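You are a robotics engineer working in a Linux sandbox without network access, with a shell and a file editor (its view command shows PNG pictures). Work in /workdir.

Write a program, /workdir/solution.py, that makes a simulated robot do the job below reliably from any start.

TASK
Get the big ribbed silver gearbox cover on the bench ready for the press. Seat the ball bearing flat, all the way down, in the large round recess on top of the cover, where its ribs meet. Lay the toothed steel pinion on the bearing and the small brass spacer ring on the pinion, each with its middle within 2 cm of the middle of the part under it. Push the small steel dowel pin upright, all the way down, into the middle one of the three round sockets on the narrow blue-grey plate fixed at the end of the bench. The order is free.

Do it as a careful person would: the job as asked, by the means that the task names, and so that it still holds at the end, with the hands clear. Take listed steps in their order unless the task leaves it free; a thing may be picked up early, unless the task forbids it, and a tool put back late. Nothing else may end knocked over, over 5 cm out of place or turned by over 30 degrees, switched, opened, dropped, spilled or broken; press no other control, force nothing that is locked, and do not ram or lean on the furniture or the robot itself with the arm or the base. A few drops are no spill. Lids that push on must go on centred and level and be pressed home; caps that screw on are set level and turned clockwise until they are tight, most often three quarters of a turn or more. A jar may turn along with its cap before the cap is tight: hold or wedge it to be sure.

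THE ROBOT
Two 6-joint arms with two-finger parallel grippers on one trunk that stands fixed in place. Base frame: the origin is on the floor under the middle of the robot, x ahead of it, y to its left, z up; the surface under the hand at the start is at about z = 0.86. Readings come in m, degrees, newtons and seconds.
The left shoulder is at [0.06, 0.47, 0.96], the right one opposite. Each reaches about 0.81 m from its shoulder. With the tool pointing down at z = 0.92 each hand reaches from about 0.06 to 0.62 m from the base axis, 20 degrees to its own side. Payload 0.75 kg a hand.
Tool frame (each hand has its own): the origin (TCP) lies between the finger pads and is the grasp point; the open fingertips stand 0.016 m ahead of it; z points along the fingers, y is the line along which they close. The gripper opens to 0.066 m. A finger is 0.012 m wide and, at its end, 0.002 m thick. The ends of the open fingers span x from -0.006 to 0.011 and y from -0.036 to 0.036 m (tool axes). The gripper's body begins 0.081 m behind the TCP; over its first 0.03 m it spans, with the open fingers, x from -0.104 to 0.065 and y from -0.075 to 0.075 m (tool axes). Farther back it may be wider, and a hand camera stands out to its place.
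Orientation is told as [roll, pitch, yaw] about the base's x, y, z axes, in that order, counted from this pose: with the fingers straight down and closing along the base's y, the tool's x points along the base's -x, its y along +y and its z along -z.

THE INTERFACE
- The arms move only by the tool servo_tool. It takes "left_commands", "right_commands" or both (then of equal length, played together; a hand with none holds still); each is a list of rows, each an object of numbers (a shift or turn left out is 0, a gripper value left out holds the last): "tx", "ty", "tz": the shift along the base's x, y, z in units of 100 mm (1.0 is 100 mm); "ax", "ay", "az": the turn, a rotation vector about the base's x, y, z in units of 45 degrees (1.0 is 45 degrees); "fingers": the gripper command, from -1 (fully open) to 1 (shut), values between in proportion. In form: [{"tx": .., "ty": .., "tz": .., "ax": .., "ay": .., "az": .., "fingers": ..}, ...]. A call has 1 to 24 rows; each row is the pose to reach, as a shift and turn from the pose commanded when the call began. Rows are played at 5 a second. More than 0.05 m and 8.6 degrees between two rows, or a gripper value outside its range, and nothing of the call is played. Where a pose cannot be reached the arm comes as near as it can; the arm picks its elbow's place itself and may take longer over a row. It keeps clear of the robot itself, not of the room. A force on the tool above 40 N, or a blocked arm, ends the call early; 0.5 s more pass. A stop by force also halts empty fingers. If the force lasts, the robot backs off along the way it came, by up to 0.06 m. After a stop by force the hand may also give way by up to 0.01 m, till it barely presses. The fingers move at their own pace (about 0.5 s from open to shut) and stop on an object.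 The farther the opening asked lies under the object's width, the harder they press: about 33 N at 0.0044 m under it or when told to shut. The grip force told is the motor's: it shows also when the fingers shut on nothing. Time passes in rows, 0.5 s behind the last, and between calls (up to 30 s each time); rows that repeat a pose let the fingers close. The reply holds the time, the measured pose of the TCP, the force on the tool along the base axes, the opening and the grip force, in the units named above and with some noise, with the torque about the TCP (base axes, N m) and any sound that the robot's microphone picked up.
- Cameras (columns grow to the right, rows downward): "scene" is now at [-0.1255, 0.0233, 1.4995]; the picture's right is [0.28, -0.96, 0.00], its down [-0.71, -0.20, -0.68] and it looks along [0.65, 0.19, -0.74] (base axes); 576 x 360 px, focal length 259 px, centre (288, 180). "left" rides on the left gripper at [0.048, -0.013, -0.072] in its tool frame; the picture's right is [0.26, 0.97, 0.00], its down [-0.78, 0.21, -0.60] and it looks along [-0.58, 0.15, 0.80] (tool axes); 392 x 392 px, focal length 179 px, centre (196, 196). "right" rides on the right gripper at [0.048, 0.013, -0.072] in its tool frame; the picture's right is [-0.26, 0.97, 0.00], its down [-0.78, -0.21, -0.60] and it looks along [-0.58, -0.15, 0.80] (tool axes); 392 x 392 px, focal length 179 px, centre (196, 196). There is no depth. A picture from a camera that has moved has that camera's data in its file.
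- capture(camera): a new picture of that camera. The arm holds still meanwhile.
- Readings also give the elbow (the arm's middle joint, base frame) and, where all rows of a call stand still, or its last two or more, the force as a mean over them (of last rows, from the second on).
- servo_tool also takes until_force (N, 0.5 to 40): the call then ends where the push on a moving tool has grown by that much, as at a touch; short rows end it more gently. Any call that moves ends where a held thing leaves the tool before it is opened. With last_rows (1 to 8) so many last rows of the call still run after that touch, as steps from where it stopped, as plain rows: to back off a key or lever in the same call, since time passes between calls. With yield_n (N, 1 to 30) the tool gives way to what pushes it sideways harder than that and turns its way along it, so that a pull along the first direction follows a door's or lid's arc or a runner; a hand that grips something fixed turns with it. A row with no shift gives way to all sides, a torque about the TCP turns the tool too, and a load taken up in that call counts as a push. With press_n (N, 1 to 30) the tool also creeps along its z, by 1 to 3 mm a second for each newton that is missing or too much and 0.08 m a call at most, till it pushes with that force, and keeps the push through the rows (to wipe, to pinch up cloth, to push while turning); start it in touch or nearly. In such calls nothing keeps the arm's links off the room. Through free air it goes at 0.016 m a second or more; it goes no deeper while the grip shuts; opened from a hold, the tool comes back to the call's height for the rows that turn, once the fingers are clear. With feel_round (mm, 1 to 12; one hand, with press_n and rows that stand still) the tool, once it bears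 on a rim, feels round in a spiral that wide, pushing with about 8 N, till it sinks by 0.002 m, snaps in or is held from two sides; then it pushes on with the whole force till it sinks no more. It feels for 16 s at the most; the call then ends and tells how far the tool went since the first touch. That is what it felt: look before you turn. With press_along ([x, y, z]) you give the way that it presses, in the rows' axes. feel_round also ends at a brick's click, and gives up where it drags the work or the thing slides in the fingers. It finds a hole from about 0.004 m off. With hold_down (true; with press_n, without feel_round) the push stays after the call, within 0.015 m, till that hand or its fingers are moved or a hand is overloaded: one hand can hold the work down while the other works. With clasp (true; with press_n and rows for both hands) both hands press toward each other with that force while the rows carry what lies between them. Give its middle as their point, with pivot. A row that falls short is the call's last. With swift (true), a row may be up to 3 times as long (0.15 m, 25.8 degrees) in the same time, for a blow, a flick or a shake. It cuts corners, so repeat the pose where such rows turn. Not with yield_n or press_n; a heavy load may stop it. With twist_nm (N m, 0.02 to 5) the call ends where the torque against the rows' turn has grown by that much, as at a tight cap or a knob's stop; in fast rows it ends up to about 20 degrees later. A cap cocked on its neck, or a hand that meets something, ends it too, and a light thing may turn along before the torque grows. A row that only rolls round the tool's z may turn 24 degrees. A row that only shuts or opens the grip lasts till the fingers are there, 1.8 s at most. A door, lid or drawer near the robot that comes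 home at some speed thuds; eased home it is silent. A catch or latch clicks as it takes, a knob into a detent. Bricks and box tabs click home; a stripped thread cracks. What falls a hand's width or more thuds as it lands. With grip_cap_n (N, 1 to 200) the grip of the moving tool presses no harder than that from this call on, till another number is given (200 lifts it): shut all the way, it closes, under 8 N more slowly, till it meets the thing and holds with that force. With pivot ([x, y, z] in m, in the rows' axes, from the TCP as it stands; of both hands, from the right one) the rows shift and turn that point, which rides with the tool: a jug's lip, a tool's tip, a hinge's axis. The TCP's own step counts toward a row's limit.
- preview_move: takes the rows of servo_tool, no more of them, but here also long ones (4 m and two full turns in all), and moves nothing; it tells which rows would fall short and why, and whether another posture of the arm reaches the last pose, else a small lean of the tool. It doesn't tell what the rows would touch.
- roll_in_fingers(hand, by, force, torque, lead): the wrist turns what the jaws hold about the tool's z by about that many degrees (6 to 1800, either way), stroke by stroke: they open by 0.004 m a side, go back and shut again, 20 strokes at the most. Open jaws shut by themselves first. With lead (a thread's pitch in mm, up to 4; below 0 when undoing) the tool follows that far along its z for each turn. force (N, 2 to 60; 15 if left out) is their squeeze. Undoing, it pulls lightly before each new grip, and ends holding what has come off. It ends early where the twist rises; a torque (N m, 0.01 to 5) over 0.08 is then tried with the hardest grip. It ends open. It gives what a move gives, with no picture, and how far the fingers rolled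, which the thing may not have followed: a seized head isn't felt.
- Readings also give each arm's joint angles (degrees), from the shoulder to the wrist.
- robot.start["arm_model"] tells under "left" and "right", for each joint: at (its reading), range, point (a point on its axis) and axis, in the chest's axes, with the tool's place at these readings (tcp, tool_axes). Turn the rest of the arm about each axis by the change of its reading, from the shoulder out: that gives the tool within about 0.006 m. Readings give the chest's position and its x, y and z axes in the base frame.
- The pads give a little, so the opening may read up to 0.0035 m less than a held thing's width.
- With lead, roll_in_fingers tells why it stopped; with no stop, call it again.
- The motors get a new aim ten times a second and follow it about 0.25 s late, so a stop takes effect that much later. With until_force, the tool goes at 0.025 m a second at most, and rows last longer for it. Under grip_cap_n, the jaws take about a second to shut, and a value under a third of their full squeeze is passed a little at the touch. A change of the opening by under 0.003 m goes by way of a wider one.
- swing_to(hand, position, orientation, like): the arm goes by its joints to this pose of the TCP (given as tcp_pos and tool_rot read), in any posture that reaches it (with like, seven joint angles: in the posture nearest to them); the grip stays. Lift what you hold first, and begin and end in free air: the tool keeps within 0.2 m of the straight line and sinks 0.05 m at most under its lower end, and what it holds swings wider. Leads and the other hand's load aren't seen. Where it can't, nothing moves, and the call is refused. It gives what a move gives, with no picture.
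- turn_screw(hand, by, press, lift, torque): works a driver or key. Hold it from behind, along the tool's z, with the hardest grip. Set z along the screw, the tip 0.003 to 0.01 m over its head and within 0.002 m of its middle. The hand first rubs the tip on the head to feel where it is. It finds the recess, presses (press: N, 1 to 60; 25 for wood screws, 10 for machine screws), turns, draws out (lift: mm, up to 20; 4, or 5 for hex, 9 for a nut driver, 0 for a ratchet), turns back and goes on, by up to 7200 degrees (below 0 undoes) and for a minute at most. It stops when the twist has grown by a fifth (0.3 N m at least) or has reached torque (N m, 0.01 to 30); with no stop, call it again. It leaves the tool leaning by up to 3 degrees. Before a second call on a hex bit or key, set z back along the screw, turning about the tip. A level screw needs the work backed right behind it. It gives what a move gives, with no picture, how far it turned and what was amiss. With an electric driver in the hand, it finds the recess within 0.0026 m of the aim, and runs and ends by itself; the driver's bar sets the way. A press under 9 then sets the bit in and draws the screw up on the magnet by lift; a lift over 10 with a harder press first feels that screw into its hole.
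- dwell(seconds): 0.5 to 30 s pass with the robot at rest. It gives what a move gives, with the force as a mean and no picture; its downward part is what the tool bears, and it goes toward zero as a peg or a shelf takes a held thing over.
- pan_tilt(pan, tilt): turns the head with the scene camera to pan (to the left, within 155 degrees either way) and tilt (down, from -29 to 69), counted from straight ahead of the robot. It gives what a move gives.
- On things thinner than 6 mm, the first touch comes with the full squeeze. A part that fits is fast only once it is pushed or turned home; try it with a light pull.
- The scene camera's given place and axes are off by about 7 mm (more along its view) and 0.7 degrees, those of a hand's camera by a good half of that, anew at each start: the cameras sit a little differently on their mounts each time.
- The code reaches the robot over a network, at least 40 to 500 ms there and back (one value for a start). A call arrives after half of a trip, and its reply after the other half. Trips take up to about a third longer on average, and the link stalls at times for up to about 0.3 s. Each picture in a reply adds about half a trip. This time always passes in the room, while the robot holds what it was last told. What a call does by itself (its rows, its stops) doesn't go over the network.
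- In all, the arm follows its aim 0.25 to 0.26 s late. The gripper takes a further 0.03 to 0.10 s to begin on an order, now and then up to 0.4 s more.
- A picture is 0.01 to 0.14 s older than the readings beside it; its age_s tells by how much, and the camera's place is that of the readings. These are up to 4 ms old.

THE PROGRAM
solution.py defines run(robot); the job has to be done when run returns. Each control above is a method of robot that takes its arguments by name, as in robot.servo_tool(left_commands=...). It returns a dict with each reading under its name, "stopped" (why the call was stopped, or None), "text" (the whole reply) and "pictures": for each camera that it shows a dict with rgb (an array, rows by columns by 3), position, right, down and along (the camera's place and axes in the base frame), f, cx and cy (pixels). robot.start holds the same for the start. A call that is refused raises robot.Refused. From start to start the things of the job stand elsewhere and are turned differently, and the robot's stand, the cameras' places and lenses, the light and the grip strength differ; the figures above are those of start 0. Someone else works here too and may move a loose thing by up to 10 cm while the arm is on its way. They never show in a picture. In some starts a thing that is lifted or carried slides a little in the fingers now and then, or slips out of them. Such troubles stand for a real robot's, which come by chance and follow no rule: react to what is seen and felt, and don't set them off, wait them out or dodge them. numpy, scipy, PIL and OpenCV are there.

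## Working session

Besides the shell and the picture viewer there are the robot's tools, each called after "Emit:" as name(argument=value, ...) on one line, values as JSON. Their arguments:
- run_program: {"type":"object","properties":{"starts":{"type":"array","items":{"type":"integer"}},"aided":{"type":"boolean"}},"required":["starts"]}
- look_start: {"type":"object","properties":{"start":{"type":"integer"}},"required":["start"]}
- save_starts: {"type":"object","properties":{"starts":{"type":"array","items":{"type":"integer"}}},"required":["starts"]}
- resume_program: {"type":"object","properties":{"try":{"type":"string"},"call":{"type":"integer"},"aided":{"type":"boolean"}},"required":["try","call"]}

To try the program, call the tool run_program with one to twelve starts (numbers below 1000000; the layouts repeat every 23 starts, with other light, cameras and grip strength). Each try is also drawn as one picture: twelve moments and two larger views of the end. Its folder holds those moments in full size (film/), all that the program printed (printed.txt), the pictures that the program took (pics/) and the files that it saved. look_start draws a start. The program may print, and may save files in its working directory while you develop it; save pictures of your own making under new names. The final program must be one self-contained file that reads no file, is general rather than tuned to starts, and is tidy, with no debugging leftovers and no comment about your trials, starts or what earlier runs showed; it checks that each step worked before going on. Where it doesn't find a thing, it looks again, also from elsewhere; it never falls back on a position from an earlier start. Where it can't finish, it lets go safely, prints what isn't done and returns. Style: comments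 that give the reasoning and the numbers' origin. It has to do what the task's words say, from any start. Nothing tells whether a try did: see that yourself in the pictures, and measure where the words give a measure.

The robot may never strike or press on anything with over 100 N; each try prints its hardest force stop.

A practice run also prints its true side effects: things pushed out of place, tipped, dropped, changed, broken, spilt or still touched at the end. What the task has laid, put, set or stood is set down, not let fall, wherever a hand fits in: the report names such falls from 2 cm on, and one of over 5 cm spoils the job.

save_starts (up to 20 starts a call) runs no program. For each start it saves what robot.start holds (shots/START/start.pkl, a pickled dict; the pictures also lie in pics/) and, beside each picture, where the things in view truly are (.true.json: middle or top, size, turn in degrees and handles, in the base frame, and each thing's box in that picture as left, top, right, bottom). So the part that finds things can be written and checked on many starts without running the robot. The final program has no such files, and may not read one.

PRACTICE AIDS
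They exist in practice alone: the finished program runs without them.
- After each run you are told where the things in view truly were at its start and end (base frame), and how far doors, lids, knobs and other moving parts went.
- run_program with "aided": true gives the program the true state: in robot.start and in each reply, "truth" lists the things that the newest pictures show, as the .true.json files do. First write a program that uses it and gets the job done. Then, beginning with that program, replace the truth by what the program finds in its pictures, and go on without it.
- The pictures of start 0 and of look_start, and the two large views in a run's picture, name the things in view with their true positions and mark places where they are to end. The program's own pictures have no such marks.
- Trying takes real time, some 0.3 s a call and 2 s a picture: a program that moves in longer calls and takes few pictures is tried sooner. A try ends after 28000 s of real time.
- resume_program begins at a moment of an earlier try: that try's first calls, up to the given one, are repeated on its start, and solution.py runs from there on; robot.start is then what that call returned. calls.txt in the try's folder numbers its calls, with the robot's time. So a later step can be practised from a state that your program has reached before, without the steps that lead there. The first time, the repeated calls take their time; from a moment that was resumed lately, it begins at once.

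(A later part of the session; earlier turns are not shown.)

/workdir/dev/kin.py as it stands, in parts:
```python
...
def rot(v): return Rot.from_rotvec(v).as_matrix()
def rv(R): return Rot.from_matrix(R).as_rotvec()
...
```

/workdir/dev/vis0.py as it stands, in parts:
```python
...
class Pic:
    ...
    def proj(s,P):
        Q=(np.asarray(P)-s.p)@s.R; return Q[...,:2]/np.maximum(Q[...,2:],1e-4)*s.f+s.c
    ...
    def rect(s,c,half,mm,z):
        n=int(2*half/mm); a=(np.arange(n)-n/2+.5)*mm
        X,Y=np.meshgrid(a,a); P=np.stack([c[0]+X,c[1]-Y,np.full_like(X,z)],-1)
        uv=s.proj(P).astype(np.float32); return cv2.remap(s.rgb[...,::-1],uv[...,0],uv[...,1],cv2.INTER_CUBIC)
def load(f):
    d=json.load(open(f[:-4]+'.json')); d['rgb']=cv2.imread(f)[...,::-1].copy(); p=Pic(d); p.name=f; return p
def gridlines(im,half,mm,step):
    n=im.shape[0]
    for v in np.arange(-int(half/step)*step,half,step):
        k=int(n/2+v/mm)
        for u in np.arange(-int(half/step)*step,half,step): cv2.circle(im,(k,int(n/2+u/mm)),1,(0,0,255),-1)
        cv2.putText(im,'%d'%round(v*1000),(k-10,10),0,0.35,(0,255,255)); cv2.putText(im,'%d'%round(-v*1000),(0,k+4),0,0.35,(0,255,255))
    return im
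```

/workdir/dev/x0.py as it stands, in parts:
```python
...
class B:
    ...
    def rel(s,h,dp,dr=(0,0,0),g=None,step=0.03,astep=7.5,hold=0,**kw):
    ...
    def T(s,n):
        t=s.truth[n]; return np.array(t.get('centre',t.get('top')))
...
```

View /workdir/v/a.png

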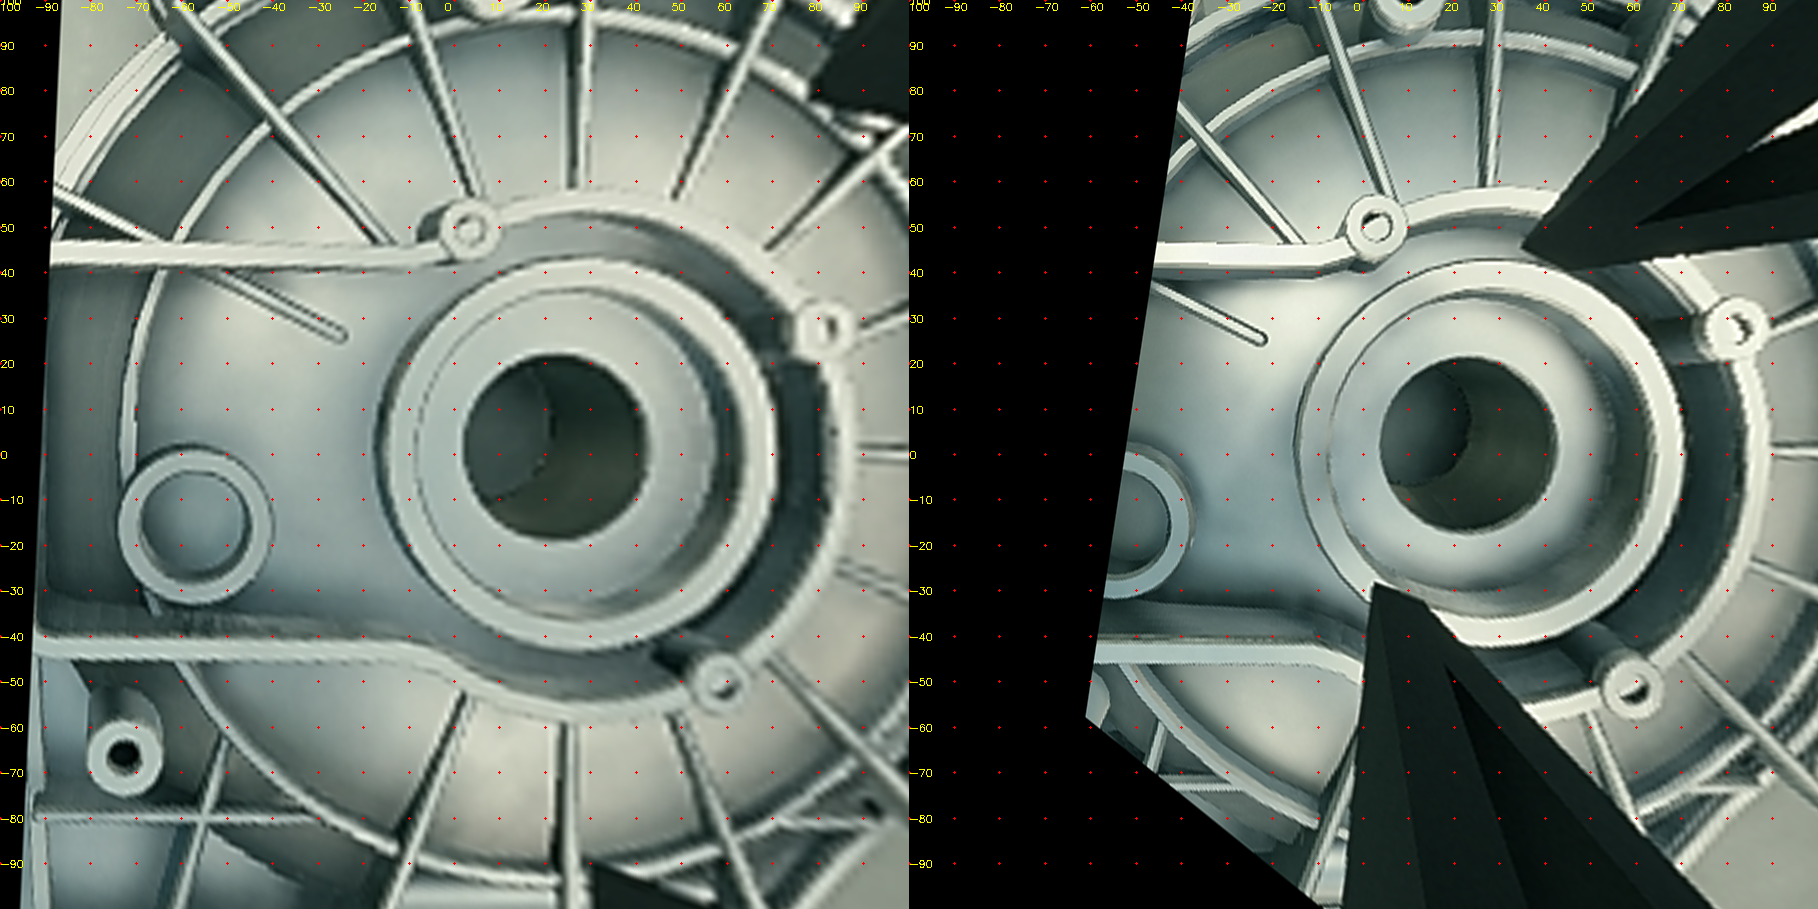

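```bash
cd /workdir
cat > dev/edge.py <<'E'
from vis0 import *
from scipy import ndimage as ndi
def arc(x,y,z,r,face,a0=0,a1=360,step=3.):
    "face=+1: flat face inside the circle; -1: outside"
    n=max(8,int(np.radians(a1-a0)*r/step)); a=np.radians(a0+(np.arange(n)+.5)*(a1-a0)/n)
    e=np.c_[np.cos(a),np.sin(a),0*a]; return np.c_[(np.array([x,y,z])+r*e)/1000,face*e,np.c_[-e[:,1],e[:,0],0*a]]
def line(p,q,out,step=3.):
    p,q=np.array(p,float),np.array(q,float); L=np.linalg.norm(q-p); n=max(2,int(L/step)); t=(np.arange(n)[:,None]+.5)/n
    return np.c_[(p+t*(q-p))/1000,np.tile(out,(n,1)),np.tile((q-p)/L,(n,1))]
def prep(pic):
    pic.s=cv2.GaussianBlur(pic.g,(0,0),.6)
    dark=cv2.morphologyEx((cv2.GaussianBlur(pic.g,(0,0),1)<48).astype(np.uint8),cv2.MORPH_OPEN,np.ones((5,5),np.uint8))
    n,lab=cv2.connectedComponents(dark); m=np.isin(lab,[k for k in np.unique(lab[-3:]) if k>0])
    pic.mask=cv2.dilate(m.astype(np.uint8),np.ones((7,7),np.uint8))>0
    pic.mask[:3]=pic.mask[-3:]=True;pic.mask[:,:3]=pic.mask[:,-3:]=True
    return pic
def normals(pic,E):
    uv=pic.proj(E[:,:3]); t=pic.proj(E[:,:3]+1e-4*E[:,6:])-uv; o=pic.proj(E[:,:3]+1e-4*E[:,3:6])-uv
    n=np.c_[-t[:,1],t[:,0]]; n/=np.linalg.norm(n,axis=1)[:,None]+1e-12; n*=np.sign((n*o).sum(1))[:,None]
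    return uv,n
def match(pic,E,reach,mask=True):
    uv,n=normals(pic,E); s=np.arange(-reach-1,reach+1.01,.5)
    Q=(uv[:,None]+s[None,:,None]*n[:,None]).astype(np.float32)
    pr=cv2.remap(pic.s,Q[...,0],Q[...,1],cv2.INTER_LINEAR,borderMode=cv2.BORDER_REPLICATE)
    d=pr[:,:-2]-pr[:,2:]; s=s[1:-1]
    pk=(d[:,1:-1]>=d[:,:-2])&(d[:,1:-1]>d[:,2:])
    k=np.argmax(np.where(pk,np.minimum(d[:,1:-1],25+d[:,1:-1]*.2),0)*np.exp(-.5*(s[1:-1]/reach)**2),1)+1; i=np.arange(len(uv))
    a,b,c=d[i,k-1],d[i,k],d[i,k+1]
    off=s[k]+.25*(a-c)/np.minimum(a-2*b+c,-1e-3); hit=uv+off[:,None]*n
    h,w=pic.g.shape; ij=np.clip(np.round(hit),0,[w-1,h-1]).astype(int); ij0=np.clip(np.round(uv),0,[w-1,h-1]).astype(int)
    vis=((E[:,:3]-pic.p)@pic.R[:,2]>.01)
    if mask: vis&=~pic.mask[ij[:,1],ij[:,0]]&~pic.mask[ij0[:,1],ij0[:,0]]
    wt=np.where(vis&pk[i,k-1],np.clip((b-3)/15,0,1),0)
    return hit,n,wt,vis
def fitcam(pic,E,reaches=(6,4,3,2,2,1.5),sp=.02,sr=.1,mask=True):
    c=E[:,:3].mean(0); tot=np.zeros(6); W=np.diag([1/sp**2]*3+[1/sr**2]*3)
    for reach in reaches:
        hit,n,wt,vis=match(pic,E,reach,mask)
        for it in range(4):
            Q=(E[:,:3]-pic.p)@pic.R; z=np.maximum(Q[:,2],.01); r=((hit-pic.proj(E[:,:3]))*n).sum(1)
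            G=(np.c_[n,-(n*Q[:,:2]).sum(1)/z]*(pic.f/z)[:,None])@pic.R.T; J=np.c_[G,np.cross(E[:,:3]-c,G)]
            w=wt/(1+(r/(reach/4))**2)**2 if it else wt/(1+(r/(reach/2))**2)
            H=J.T@(J*w[:,None])/.25+W; x=np.linalg.solve(H,J.T@(w*r)/.25-W@tot); tot+=x
            D=rot(x[3:]).T; pic.p=D@(pic.p-c-x[:3])+c; pic.R=D@pic.R
    good=(wt>.2)&(np.abs(r)<.8)
    return good.sum()/max(vis.sum(),1),good.sum(),np.sqrt(np.mean(r[good]**2)) if good.any() else 9
def draw(pic,E,sc=3,box=None):
    im=cv2.resize(pic.rgb[...,::-1],None,fx=sc,fy=sc,interpolation=cv2.INTER_CUBIC); uv=pic.proj(E[:,:3])
    hit,n,wt,vis=match(pic,E,1.5); ok=(wt>.2)&(np.abs(((hit-uv)*n).sum(1))<.8)
    for u,o,v in zip(uv,ok,vis):
        if np.abs(u).max()<1e3: cv2.circle(im,tuple(np.round((u+.5)*sc-.5).astype(int)),1,(0,255,0) if o else (0,0,255) if v else (255,0,0),-1)
    return im if box is None else im[box[1]*sc:box[3]*sc,box[0]*sc:box[2]*sc]
def refine(pics,build,x,fixed=(),rounds=(2.5,2,1.5,1.5,1.2),mask=True):
    "alternate-free joint Gauss-Newton over model numbers x (dict, mm) and the camera poses"
    keys=[k for k in x if k not in fixed]; x0=dict(x)
    for reach in rounds:
        E=build(x,x0); dE=[(build({**x,k:x[k]+.01},x0)[:,:3]-E[:,:3])/.01 for k in keys]
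        A=np.eye(len(keys))/9.; g=np.array([(x0[k]-x[k])/9. for k in keys])
        for pic in pics:
            fitcam(pic,E,(reach,reach),mask=mask); hit,n,wt,vis=match(pic,E,reach,mask)
            Q=(E[:,:3]-pic.p)@pic.R; z=np.maximum(Q[:,2],.01); r=((hit-pic.proj(E[:,:3]))*n).sum(1)
            G=(np.c_[n,-(n*Q[:,:2]).sum(1)/z]*(pic.f/z)[:,None])@pic.R.T; J=np.c_[G,np.cross(E[:,:3],G)]
            M=np.array([(G*d).sum(1) for d in dE]).T; w=wt/(1+(r/(reach/3))**2)**2/.09
            Hc=np.linalg.inv(J.T@(J*w[:,None])+np.eye(6)*100); C=M.T@(J*w[:,None])
            A+=M.T@(M*w[:,None])-C@Hc@C.T; g+=M.T@(w*r)-C@Hc@(J.T@(w*r))
        d=np.linalg.solve(A,g)
        for k,v in zip(keys,d): x[k]+=v
    return x,dict(zip(keys,np.sqrt(np.diag(np.linalg.inv(A)))))
def arc2(x,y,z,r,face,n,a0=0,a1=360):
    a=np.radians(a0+(np.arange(n)+.5)*(a1-a0)/n)
    e=np.c_[np.cos(a),np.sin(a),0*a]; return np.c_[(np.array([x,y,z])+r*e)/1000,face*e,np.c_[-e[:,1],e[:,0],0*a]]
def line2(p,q,out,n):
    p,q=np.array(p,float),np.array(q,float); L=np.linalg.norm(q-p); t=(np.arange(n)[:,None]+.5)/n
    return np.c_[(p+t*(q-p))/1000,np.tile(out,(n,1)),np.tile((q-p)/L,(n,1))]
E
cat > dev/ba2.py <<'E'
import sys; sys.path.insert(0,'dev')
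from edge import *
np.set_printoptions(precision=1,suppress=True,linewidth=200)
files,poses,X=pickle.load(open('dev/ba1l.pkl','rb'))
x=dict(zb=-10.5,rb=10.5,hb=4.3,zs=9.7,rs=8.3,hs=3.5,zk=19,rk=7,rim_z=14,rim_i=36.5,rim_o=42.8,hole=22.,hole_z=0,wall_z=17,wall_i=53.7,wall_o=58,key_i=41,key_o=45.5,end_i=-116,end_o=-120,srx=-86.4,sry=-16.5,srz=10,sri=13,sro=17.3)
for k in 'ABCDEFNOPGHIJQKLM': x[k+'x'],x[k+'y']=X[k][:2]*1000
def build(x,x0):
    L=[]
    for k in 'ABCDEFNOP': L+=[arc2(x[k+'x'],x[k+'y'],x['zb'],x['rb'],1,18),arc2(x[k+'x'],x[k+'y'],x['zb'],x['hb'],-1,10)]
    for k in 'GHIJQ': L+=[arc2(x[k+'x'],x[k+'y'],x['zs'],x['rs'],1,16),arc2(x[k+'x'],x[k+'y'],x['zs'],x['hs'],-1,8)]
    for k in 'KLM': L+=[arc2(x[k+'x'],x[k+'y'],x['zk'],x['rk'],1,16)]
    L+=[arc2(0,0,x['rim_z'],x['rim_i'],-1,70),arc2(0,0,x['rim_z'],x['rim_o'],1,80),arc2(0,0,x['hole_z'],x['hole'],-1,40)]
    for a0,a1 in((-120,-75),(-50,18),(42,108)): L+=[arc2(0,0,x['wall_z'],x['wall_i'],-1,20,a0,a1),arc2(0,0,x['wall_z'],x['wall_o'],1,20,a0,a1)]
    for s in(1,-1): L+=[line2((-108,s*x['key_i'],x['wall_z']),(-45,s*x['key_i'],x['wall_z']),(0,-s,0),20),line2((-108,s*x['key_o'],x['wall_z']),(-45,s*x['key_o'],x['wall_z']),(0,s,0),20)]
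    L+=[line2((x['end_i'],-35,x['wall_z']),(x['end_i'],35,x['wall_z']),(1,0,0),20),line2((x['end_o'],-35,x['wall_z']),(x['end_o'],35,x['wall_z']),(-1,0,0),20)]
    L+=[arc2(x['srx'],x['sry'],x['srz'],x['sri'],-1,24),arc2(x['srx'],x['sry'],x['srz'],x['sro'],1,30)]
    return np.vstack(L)
pics=[prep(load(f)) for f in files]; read=[(p.p.copy(),p.R.copy()) for p in pics]
E=build(x,x); use=[]
for p,ps in zip(pics,poses):
    p.p,p.R=ps; q=fitcam(p,E,(4,3,2,2,1.5))
    if q[0]>.4: use.append(p)
print(len(use))
x,sd=refine(use,build,x,fixed=('hole_z','zb'),rounds=(4,3,3,2.5,2,1.5,1.5,1.2))
E=build(x,x); use=[]
c=np.array([.57,.22,.911])
ref=[i for i,f in enumerate(files) if '300_' in f][0]; dR=read[ref][1].T@pics[ref].R; dp=read[ref][1].T@(pics[ref].p+c-read[ref][0])
for i,p in enumerate(pics):
    q=fitcam(p,E,(2,1.5))
    if q[0]<.5: p.p=read[i][0]+read[i][1]@dp-c; p.R=read[i][1]@dR; q=fitcam(p,E,(12,8,6,4,3,2,2,1.5))
    if q[0]>.5: use.append(p)
x,sd=refine(use,build,x,fixed=('hole_z','zb'),rounds=(2,1.5,1.5,1.2))
print({k:round(float(v),2) for k,v in x.items()}); E=build(x,x)
for i,p in enumerate(pics): q=fitcam(p,E,(1.5,)); print(files[i][-12:-9],'%.2f %d %.2f'%q,(p.p+c-read[i][0])*1000,np.degrees(rv(p.R@read[i][1].T)),np.degrees(rv(read[i][1].T@p.R)))
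pickle.dump((files,[(p.p,p.R) for p in pics],x,E),open('dev/ba2.pkl','wb'))
cv2.imwrite('v/a.png',np.hstack([draw(pics[i],E,3,(40,0,340,300)) for i in (ref,len(pics)-2)]))
E
python3 dev/ba2.py
```

```text
21
{'zb': -10.5, 'rb': 10.81, 'hb': 4.79, 'zs': 8.07, 'rs': 8.23, 'hs': 3.57, 'zk': 18.05, 'rk': 6.22, 'rim_z': 11.98, 'rim_i': 35.35, 'rim_o': 41.29, 'hole': 20.8, 'hole_z': 0.0, 'wall_z': 16.58, 'wall_i': 50.66, 'wall_o': 55.05, 'key_i': 38.61, 'key_o': 42.85, 'end_i': -108.22, 'end_o': -112.59, 'srx': -81.24, 'sry': -17.17, 'srz': 8.16, 'sri': 12.25, 'sro': 16.32, 'Ax': -77.95, 'Ay': 115.7, 'Bx': -5.01, 'By': 139.24, 'Cx': 69.14, 'Cy': 120.45, 'Dx': 121.73, 'Dy': 65.34, 'Ex': 137.05, 'Ey': -14.5, 'Fx': 108.42, 'Fy': -85.26, 'Nx': -127.45, 'Ny': 56.91, 'Ox': -130.08, 'Oy': -57.12, 'Px': -116.82, 'Py': -181.26, 'Gx': -17.62, 'Gy': 101.74, 'Hx': 98.91, 'Hy': -26.71, 'Ix': -95.46, 'Iy': -67.05, 'Jx': -71.64, 'Jy': -133.97, 'Qx': 66.2, 'Qy': 78.84, 'Kx': -26.55, 'Ky': 46.35, 'Lx': 46.41, 'Ly': 26.45, 'Mx': 26.77, 'My': -46.19}
283 0.66 337 0.34 [16.3 10.1 -5.8] [0.5 3.9 2.6] [ 3.6  2.6 -1.7]
285 0.75 564 0.30 [ 13.3   8.2 -11.5] [-0.3  4.2  2.2] [ 1.9  4.4 -0.3]
288 0.62 465 0.33 [16.4  5.4 -5.8] [-0.1  4.2  2.4] [ 3.8  2.5 -1.7]
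290 0.72 503 0.32 [12.5  1.8 -8.4] [0.1 4.3 2. ] [ 2.  -1.5 -4. ]
292 0.86 594 0.28 [18.9  4.3 -8.2] [0.2 4.3 2.2] [ 3.7  0.2 -3.1]
294 0.86 674 0.28 [14.4  0.9 -9.6] [-0.5  4.4  1.8] [ 3.4 -0.3 -3.3]
296 0.88 687 0.29 [17.1 10.1 -8.5] [0.6 4.1 2.2] [ 3.9  2.2 -1.4]
298 0.85 676 0.28 [ 16.4   1.9 -10.1] [0.1 4.3 2. ] [ 3.1 -0.9 -3.5]
300 0.87 714 0.28 [15.5  6.5 -7. ] [0.1 4.2 2.2] [ 4.   1.5 -2. ]
303 0.60 434 0.27 [13.6  8.6 -8.8] [0.  4.  2.4] [ 1.9  4.3 -0.4]
305 0.67 517 0.29 [15.   5.6 -5.6] [-0.   4.1  2.3] [ 3.8  2.  -1.7]
307 0.86 526 0.31 [13.3  0.  -7.7] [0.4 4.1 2.2] [ 1.7 -1.7 -4. ]
309 0.85 554 0.28 [18.   9.9 -7.1] [0.9 4.  2.3] [ 4.   1.4 -1.9]
311 0.68 550 0.28 [14.1  5.7 -6.4] [0.2 4.  2.3] [ 3.8  2.3 -1.2]
313 0.92 712 0.28 [ 14.6   8.1 -10.1] [0.1 4.4 1.9] [ 4.2  1.6 -1.6]
315 0.86 731 0.30 [ 16.1   2.5 -10.1] [-0.1  4.4  1.9] [ 3.8 -0.  -2.9]
318 0.92 769 0.29 [16.4  7.8 -8.9] [0.3 4.3 2. ] [ 4.   2.1 -1.4]
320 0.73 441 0.30 [12.5  5.1 -7.5] [-0.5  4.2  2.1] [ 3.5  3.  -1.3]
322 0.92 571 0.30 [ 15.1  11.1 -10.8] [0.1 4.4 2.1] [ 3.6  3.  -1.1]
324 0.78 612 0.30 [ 15.    6.8 -13.2] [-0.2  4.3  2.1] [ 1.7  4.5 -0. ]
326 0.88 741 0.30 [18.   5.1 -8.9] [0.3 4.3 2. ] [ 4.2  1.1 -1.9]
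328 0.69 470 0.29 [14.8  3.  -6.2] [-0.4  4.2  2.2] [ 3.8  1.4 -2.4]
003 0.90 696 0.29 [12.9  7.3 -7.1] [0.3 4.1 2. ] [ 4.1  0.8 -1.8]
007 0.85 449 0.33 [ 9.6  9.1 -4.9] [0.5 4.  2. ] [ 4.   1.  -1.7]
009 0.81 617 0.29 [14.2  6.3 -4. ] [0.4 3.8 2.3] [ 3.8  1.1 -2. ]
```

View /workdir/v/a.png

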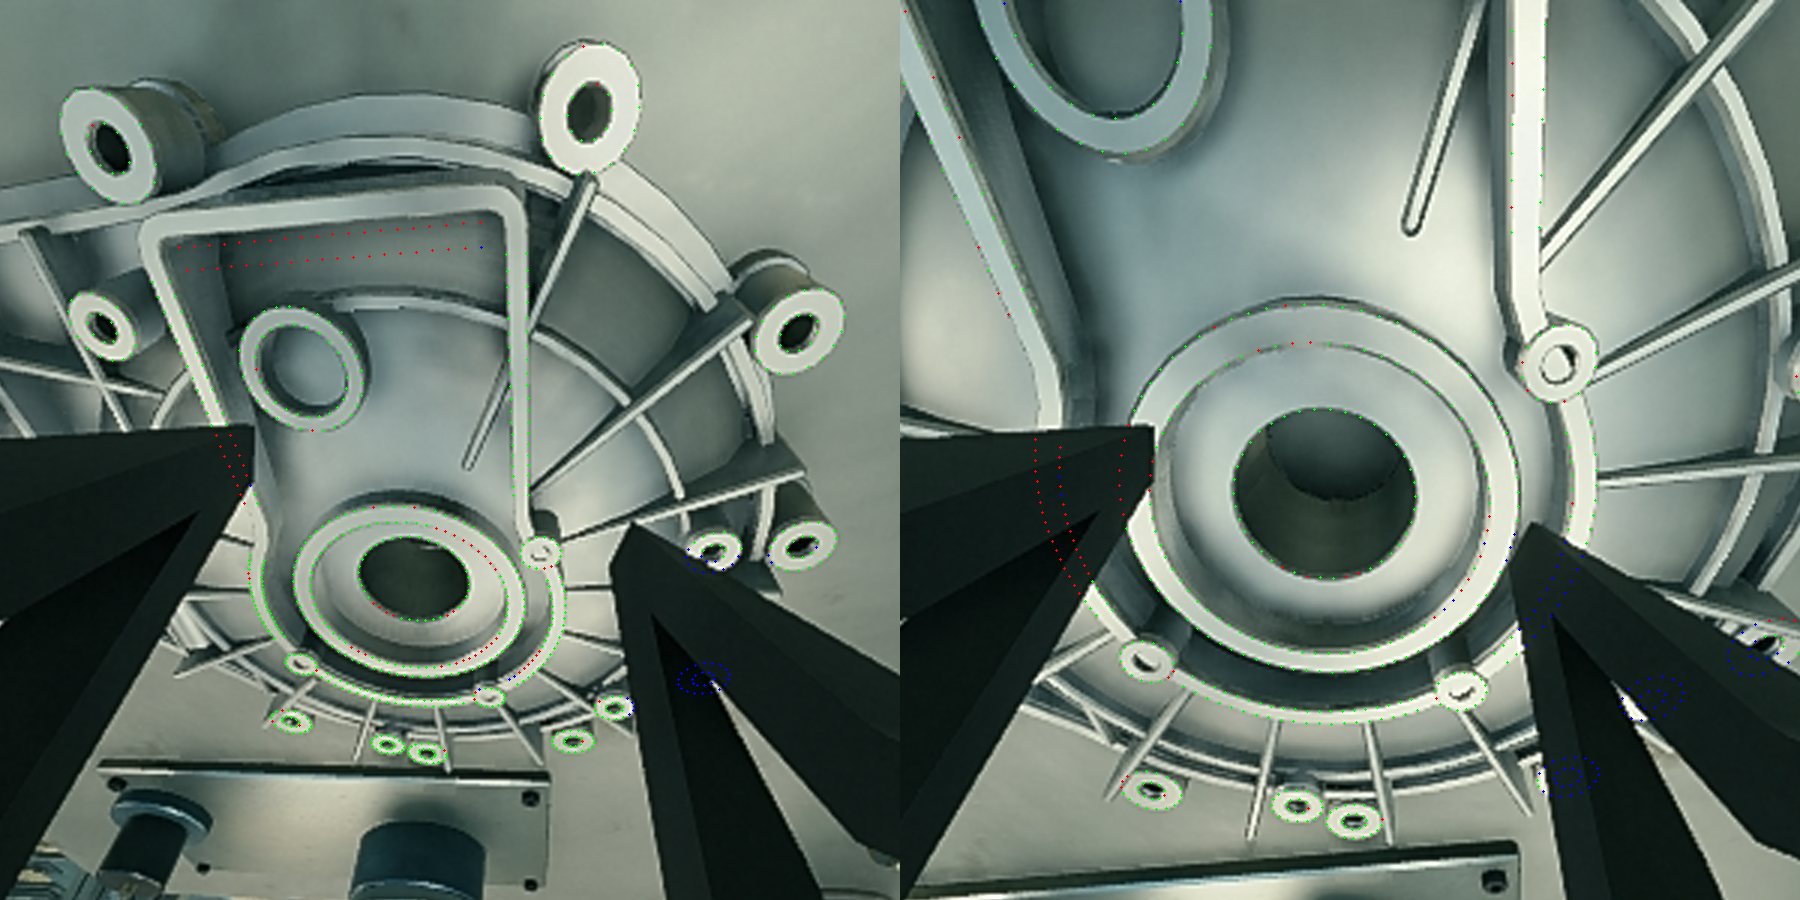

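```bash
cd /workdir; python3 - <<'E'
import sys; sys.path.insert(0,'dev')
from edge import *
import glob
# finger brightness over the starts
for s in range(0,32,3):
    o=[]
    for c in('left','right'):
        p=load(f'shots/{s}/pics/000_{c}.png'); g=cv2.GaussianBlur(p.g,(0,0),1)
        pts=[(60,160),(30,200),(100,155),(290,230),(350,250),(270,300)] if c=='left' else [(391-60,160),(391-30,200),(291,157),(100,230),(41,250),(121,300)]
        o.append([int(g[v,u]) for u,v in pts]+[int(np.median(g[100:140,150:250]))])
    print(s,o)
E
cat > dev/ba3.py <<'E'
import sys; sys.path.insert(0,'dev')
from edge import *; import glob
np.set_printoptions(precision=1,suppress=True,linewidth=200)
p=load('runs/005_start0/pics/335_right.png');q=load('runs/005_start0/pics/360_right.png');r=load('runs/004_start0/pics/017_right.png')
cv2.imwrite('v/a.png',np.hstack([gridlines(k.rect([.63,-.15],.12,.0004,.898),.12,.0004,.02) for k in (p,q,r)]))
E
python3 dev/ba3.py
```

```text
0 [[30, 24, 28, 27, 32, 28, 185], [25, 23, 29, 22, 23, 24, 157]]
3 [[24, 18, 25, 18, 15, 21, 160], [23, 13, 21, 17, 17, 18, 129]]
6 [[20, 15, 19, 10, 11, 93, 145], [28, 15, 29, 84, 23, 96, 160]]
9 [[23, 19, 24, 9, 20, 41, 155], [23, 15, 25, 18, 17, 19, 143]]
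12 [[19, 15, 22, 20, 22, 98, 139], [23, 15, 24, 34, 17, 129, 132]]
15 [[31, 26, 33, 33, 34, 92, 203], [21, 16, 22, 14, 14, 16, 139]]
18 [[30, 22, 33, 26, 18, 34, 182], [32, 26, 36, 137, 25, 115, 181]]
21 [[21, 17, 21, 10, 15, 56, 154], [104, 14, 63, 18, 42, 19, 141]]
24 [[24, 21, 27, 67, 19, 40, 161], [47, 27, 29, 19, 26, 30, 160]]
27 [[26, 21, 28, 110, 15, 86, 165], [25, 15, 26, 17, 19, 19, 144]]
30 [[32, 23, 31, 25, 21, 27, 166], [41, 19, 34, 26, 24, 83, 183]]
```

View /workdir/v/a.png

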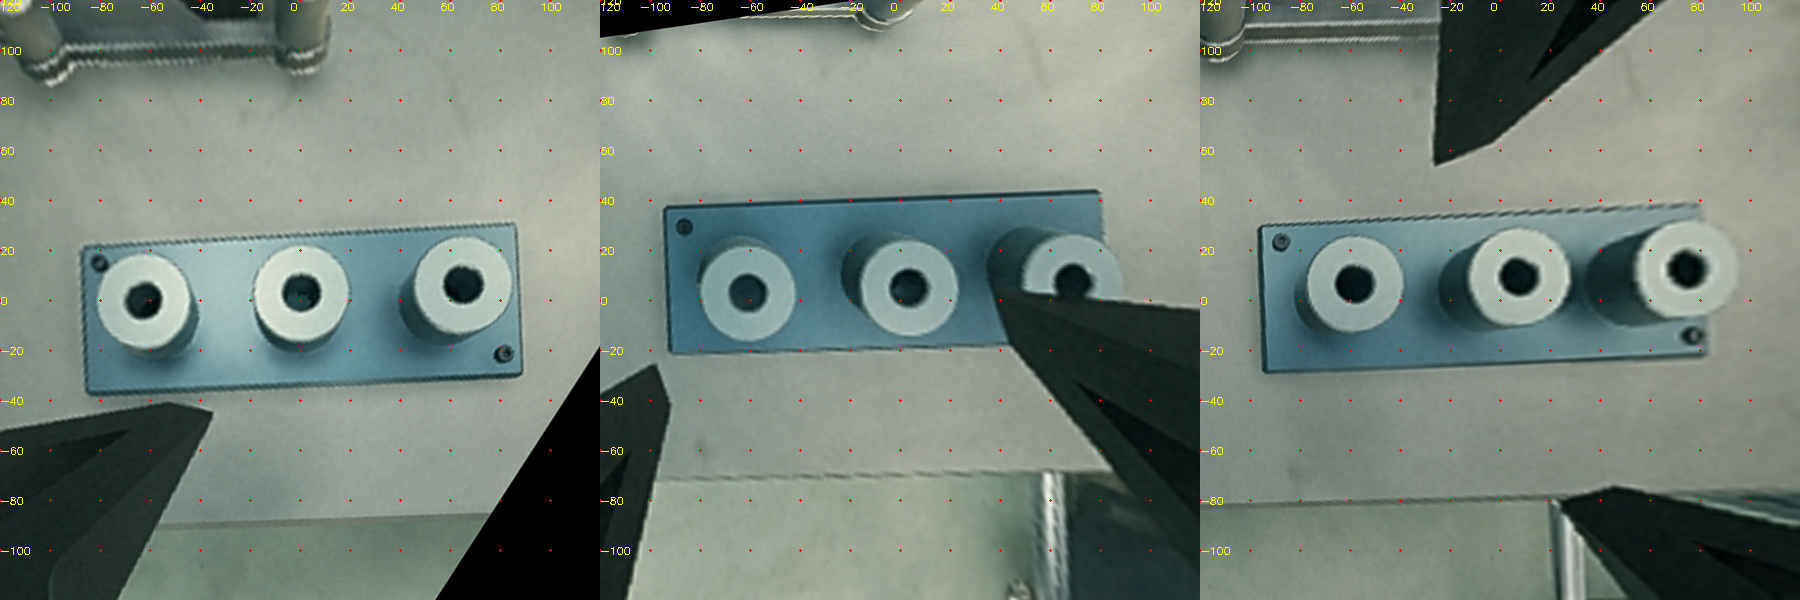

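```bash
cd /workdir; python3 - <<'E'
s=open('dev/edge.py').read()
s=s.replace("(cv2.GaussianBlur(pic.g,(0,0),1)<48)","(cv2.GaussianBlur(pic.g,(0,0),1)<.28*np.percentile(pic.g,80))").replace("np.unique(lab[-3:])","np.unique(np.r_[lab[-1],lab[120:,0],lab[120:,-1]])")
s+='''
def search(pic,E,half,step,blur=1.2,top=1):
    g=cv2.GaussianBlur(pic.g,(0,0),blur); gx=cv2.Sobel(g,-1,1,0)/8; gy=cv2.Sobel(g,-1,0,1)/8
    m=np.hypot(gx,gy)+4; gx=np.where(pic.mask,0,gx/m); gy=np.where(pic.mask,0,gy/m)
    a=np.arange(-half,half+1e-9,step); S=np.stack([*np.meshgrid(a,a),np.zeros((len(a),len(a)))],-1).reshape(-1,3)
    uv,n=normals(pic,E); Q=pic.proj(E[None,:,:3]+S[:,None]).astype(np.float32)
    sc=-(cv2.remap(gx,Q[...,0],Q[...,1],cv2.INTER_LINEAR)*n[:,0]+cv2.remap(gy,Q[...,0],Q[...,1],cv2.INTER_LINEAR)*n[:,1]).mean(1)
    k=np.argmax(sc); return S[k],sc[k]
'''
open('dev/edge.py','w').write(s)
E
cat > dev/ba3.py <<'E'
import sys; sys.path.insert(0,'dev')
from edge import *; import glob
np.set_printoptions(precision=1,suppress=True,linewidth=200)
files=sorted(glob.glob('runs/005_start0/pics/[1-9]*right.png'))+[f'runs/004_start0/pics/0{k}_right.png' for k in (17,21)]
x=dict(d=65.,z=28.,ro=19.,ri=7.5,pz=0.,px=98.,py=33.,ox=0.,oy=0.)
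def build(x,x0,plate=True):
    L=[]
    for k in(-1,0,1): L+=[arc2(k*x['d'],0,x['z'],x['ro'],1,50),arc2(k*x['d'],0,x['z'],x['ri'],-1,24)]
    if plate:
      for s in(1,-1): L+=[line2((-92,s*x['py']+x['oy'],x['pz']),(92,s*x['py']+x['oy'],x['pz']),(0,s,0),50),line2((s*x['px']+x['ox'],-28,x['pz']),(s*x['px']+x['ox'],28,x['pz']),(s,0,0),16)]
    return np.vstack(L)
c=np.array([.63,-.15,.868])
pics=[prep(load(f)) for f in files]; read=[(p.p.copy(),p.R.copy()) for p in pics]
E=build(x,x,False); use=[]
for p in pics:
    p.p=p.p-c; p.R=rot([0,0,np.radians(-2.5)])@p.R; p.p=rot([0,0,np.radians(-2.5)])@p.p; s,v=search(p,E,.025,.001); p.p=p.p-s; q=fitcam(p,E,(6,4,3,2,2,1.5),sr=.03)
    if q[0]>.5: use.append(p)
x,sd=refine(use,lambda a,b:build(a,b,False),x,fixed=('d','z','pz','px','py','ox','oy'),rounds=(2,1.5))
print(len(use),x)
p=pics[1]; cv2.imwrite('v/b.png',np.hstack([gridlines(k.rect([0,0],.12,.0004,0),.12,.0004,.02) for k in (pics[1],pics[13],pics[-2])]))
for p in pics: print(p.name[-13:-10],'%.2f %d %.2f'%fitcam(p,build(x,x,False),(2,1.5)),end='; ')
pickle.dump((files,[(p.p,p.R) for p in pics],x),open('dev/ba3.pkl','wb'))
E
python3 dev/ba3.py
```

```text
18 {'d': 65.0, 'z': 28.0, 'ro': np.float64(19.091555014354036), 'ri': np.float64(7.552603247513807), 'pz': 0.0, 'px': 98.0, 'py': 33.0, 'ox': 0.0, 'oy': 0.0}
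333 0.97 196 0.31; 335 0.99 219 0.23; 337 0.79 174 0.37; 339 0.79 127 0.29; 341 0.63 116 0.32; 343 0.96 213 0.27; 345 0.99 141 0.24; 347 0.79 153 0.35; 349 0.72 149 0.36; 351 0.93 207 0.34; 354 0.65 79 0.36; 356 1.00 115 0.28; 358 0.84 159 0.31; 360 0.99 170 0.19; 362 0.94 209 0.28; 364 0.86 125 0.27; 017 1.00 222 0.27; 021 0.74 153 0.35; 
```

View /workdir/v/b.png

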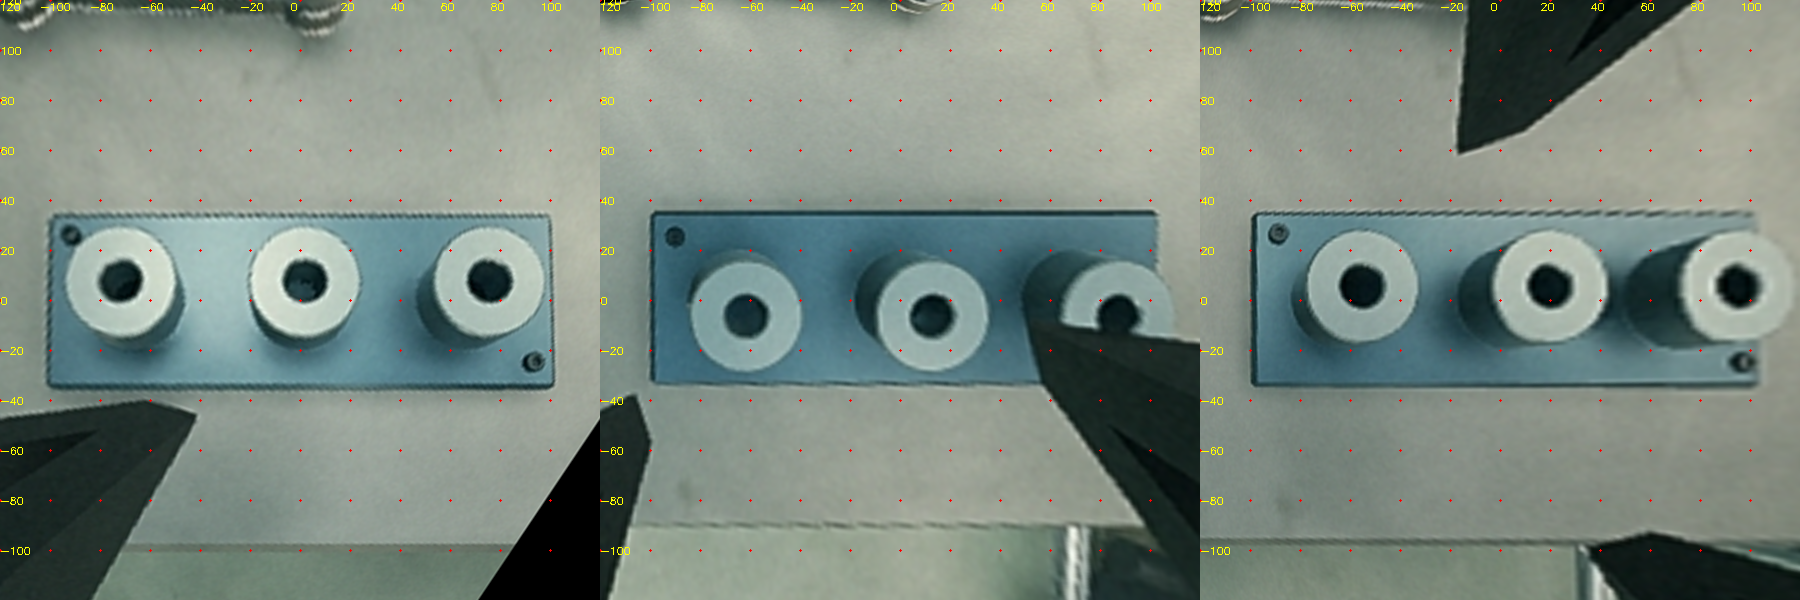

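```bash
cd /workdir; cat > dev/ba4.py <<'E'
import sys; sys.path.insert(0,'dev')
from edge import *; import glob
from scipy.optimize import least_squares
np.set_printoptions(precision=2,suppress=True,linewidth=200)
files,poses,x=pickle.load(open('dev/ba3.pkl','rb')); x.update(px=100.,py=34.,th=8.)
pics=[prep(load(f)) for f in files]
for p,ps in zip(pics,poses): p.p,p.R=ps
def build(x,x0):
    L=[]
    for k in(-1,0,1): L+=[arc2(k*x['d'],0,x['z'],x['ro'],1,50),arc2(k*x['d'],0,x['z'],x['ri'],-1,24)]
    for s in(1,-1): L+=[line2((-92,s*x['py'],0),(92,s*x['py'],0),(0,-s,0),50),line2((s*x['px'],-28,0),(s*x['px'],28,0),(-s,0,0),16)]
    return np.vstack(L)
import edge
m0=edge.match
def m1(pic,E,reach,mask=True):
    h,n,w,v=m0(pic,E,reach,mask); hide=(np.abs(E[:,2])<1e-3)&(((pic.p-E[:,:3])*E[:,3:6]).sum(1)<0); return h,n,w*~hide,v&~hide
edge.match=m1
x,sd=refine(pics,build,x,fixed=('d','pz','ox','oy','th'),rounds=(4,3,2,1.5,1.5)); print({k:round(float(v),2) for k,v in x.items()})
for p in pics: print(p.name[-13:-10],'%.2f %d %.2f'%fitcam(p,build(x,x),(2,1.5)),end='; ')
print(); pickle.dump((files,[(p.p,p.R) for p in pics],x),open('dev/ba4.pkl','wb'))
E
python3 dev/ba4.py
cat > dev/cal.py <<'E'
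import sys; sys.path.insert(0,'dev')
from edge import *
from scipy.optimize import least_squares
np.set_printoptions(precision=2,suppress=True,linewidth=200)
st=pickle.load(open('shots/0/start.pkl','rb'))
logs=[e for r in('005','004') for t,e in pickle.load(open(f'runs/{r}_start0/log.pkl','rb')) if t.startswith('cap')]
for h,pk,c in(('left','ba2',[.57,.22,.911]),('right','ba4',[.63,-.15,.868])):
    files,poses=pickle.load(open(f'dev/{pk}.pkl','rb'))[:2]; k=K(st,h); D=[]
    for f,ps in zip(files,poses):
        p=load(f); e=[e for e in logs if h in e['pictures'] and np.allclose(e['pictures'][h]['position'],p.p,atol=2e-4)][0]
        q=np.radians(e[h+'_joint angles'])[J6]; D.append((q,p.p,p.R,ps))
    def grav(q):
        p,R,J=k.fk(q); w=p-.2*R[:,2]; Jw=J[:3]+np.cross(J[3:].T,w-p).T; Jh=J[:3]+np.cross(J[3:].T,-.11*R[:,2]).T
        return -Jw[2]*[0,1,1,0,0,0],-Jh[2]
    for name in('offsets','flex'):
      def f(x,show=False):
        r=[]
        for q,p,R,(pt,Rt) in D:
            p0,R0_,_=k.fk(q); a,b=grav(q)
            dq=x[:6]+(x[14:20]*b+np.r_[0,x[20:22],0,0,0]*a if name=='flex' else 0)
            p1,R1,_=k.fk(q+dq); Rc=R1@R0_.T@R; pc=p1+R1@(R0_.T@(p-p0)+x[6:9]); Rc=Rc@rot(x[9:12]); Y=rot([0,0,x[13]])
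            r.append(np.r_[(Y@pt*(1+x[12])+c-pc)*1000,np.degrees(rv(Y@Rt@Rc.T))])
        r=np.array(r)
        if show: return r
        return np.r_[(r/[1,1,1,.2,.2,.2]).ravel(),x[:6]/.1,x[6:9]/.005,x[9:12]/.01,x[13]/.002,x[14:]/.5]
      s=least_squares(f,np.zeros(22),x_scale=.01,loss='soft_l1').x
      print(h,name,'dq',np.degrees(s[:6]),'mount',s[6:9]*1000,np.degrees(s[9:12]),'scale %.4f'%s[12],'flex',s[14:]); r=f(s,True); print('   rms',r.std(0),'max',np.abs(r).max(0))
E
python3 dev/cal.py
```

```text
{'d': 65.0, 'z': 26.68, 'ro': 19.15, 'ri': 7.6, 'pz': 0.0, 'px': 100.51, 'py': 35.15, 'ox': 0.0, 'oy': 0.0, 'th': 8.0}
333 0.96 253 0.30; 335 0.99 302 0.23; 337 0.69 205 0.35; 339 0.68 151 0.29; 341 0.56 136 0.33; 343 0.93 281 0.27; 345 0.98 188 0.23; 347 0.64 157 0.36; 349 0.65 172 0.36; 351 0.92 308 0.30; 354 0.75 140 0.32; 356 0.99 192 0.20; 358 0.85 241 0.29; 360 0.97 230 0.21; 362 0.91 276 0.25; 364 0.90 176 0.26; 017 0.97 327 0.25; 021 0.76 239 0.32; 
left offsets dq [-1.22  2.37 -2.64  1.39  3.97  1.39] mount [-2.03  5.54 -3.13] [ 0.14 -0.09 -0.14] scale 0.0521 flex [0. 0. 0. 0. 0. 0. 0. 0.]
   rms [1.   1.07 1.68 0.09 0.11 0.05] max [2.74 2.44 4.11 0.19 0.28 0.11]
left flex dq [-1.22  3.71 -2.42  1.4   3.48  1.25] mount [-2.43  5.74 -5.86] [ 0.19 -0.09 -0.13] scale 0.0483 flex [ 0.    0.19 -0.19 -0.14 -0.11  0.   -0.25  0.22]
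   rms [0.77 1.23 0.69 0.11 0.14 0.06] max [1.9  2.98 2.18 0.3  0.37 0.13]
right offsets dq [-0.38  1.29 -2.37  0.23  2.77  1.78] mount [ 1.46 -1.05 -4.18] [0.41 0.01 0.04] scale 0.0039 flex [0. 0. 0. 0. 0. 0. 0. 0.]
   rms [1.92 2.57 2.82 1.2  0.43 0.32] max [3.71 7.94 8.11 4.6  0.91 0.85]
right flex dq [-0.38  0.6   3.56  0.24  2.28  1.81] mount [ 1.38 -1.01 -3.9 ] [0.4  0.02 0.05] scale 0.0032 flex [-0.    0.08 -0.22  0.16  0.2   0.   -0.06 -0.1 ]
   rms [1.88 2.57 2.69 1.2  0.41 0.32] max [3.56 7.99 6.66 4.61 0.73 0.87]
```

```bash
cd /workdir; cat > /tmp/a.py <<'E'
import sys; sys.path.insert(0,'dev')
from edge import *
files,poses,x=pickle.load(open('dev/ba4.pkl','rb'))
src=open('dev/ba4.py').read(); exec(src[src.index('def build'):src.index('import edge')])
o=[]
for i,b in((2,(20,50,240,270)),(4,(100,90,320,310)),(7,(130,0,350,220))):
    p=prep(load(files[i])); p.p,p.R=poses[i]; o.append(draw(p,build(x,x),3,b))
cv2.imwrite('v/a.png',np.hstack(o))
E
python3 /tmp/a.py
```

```text
(no output)
```

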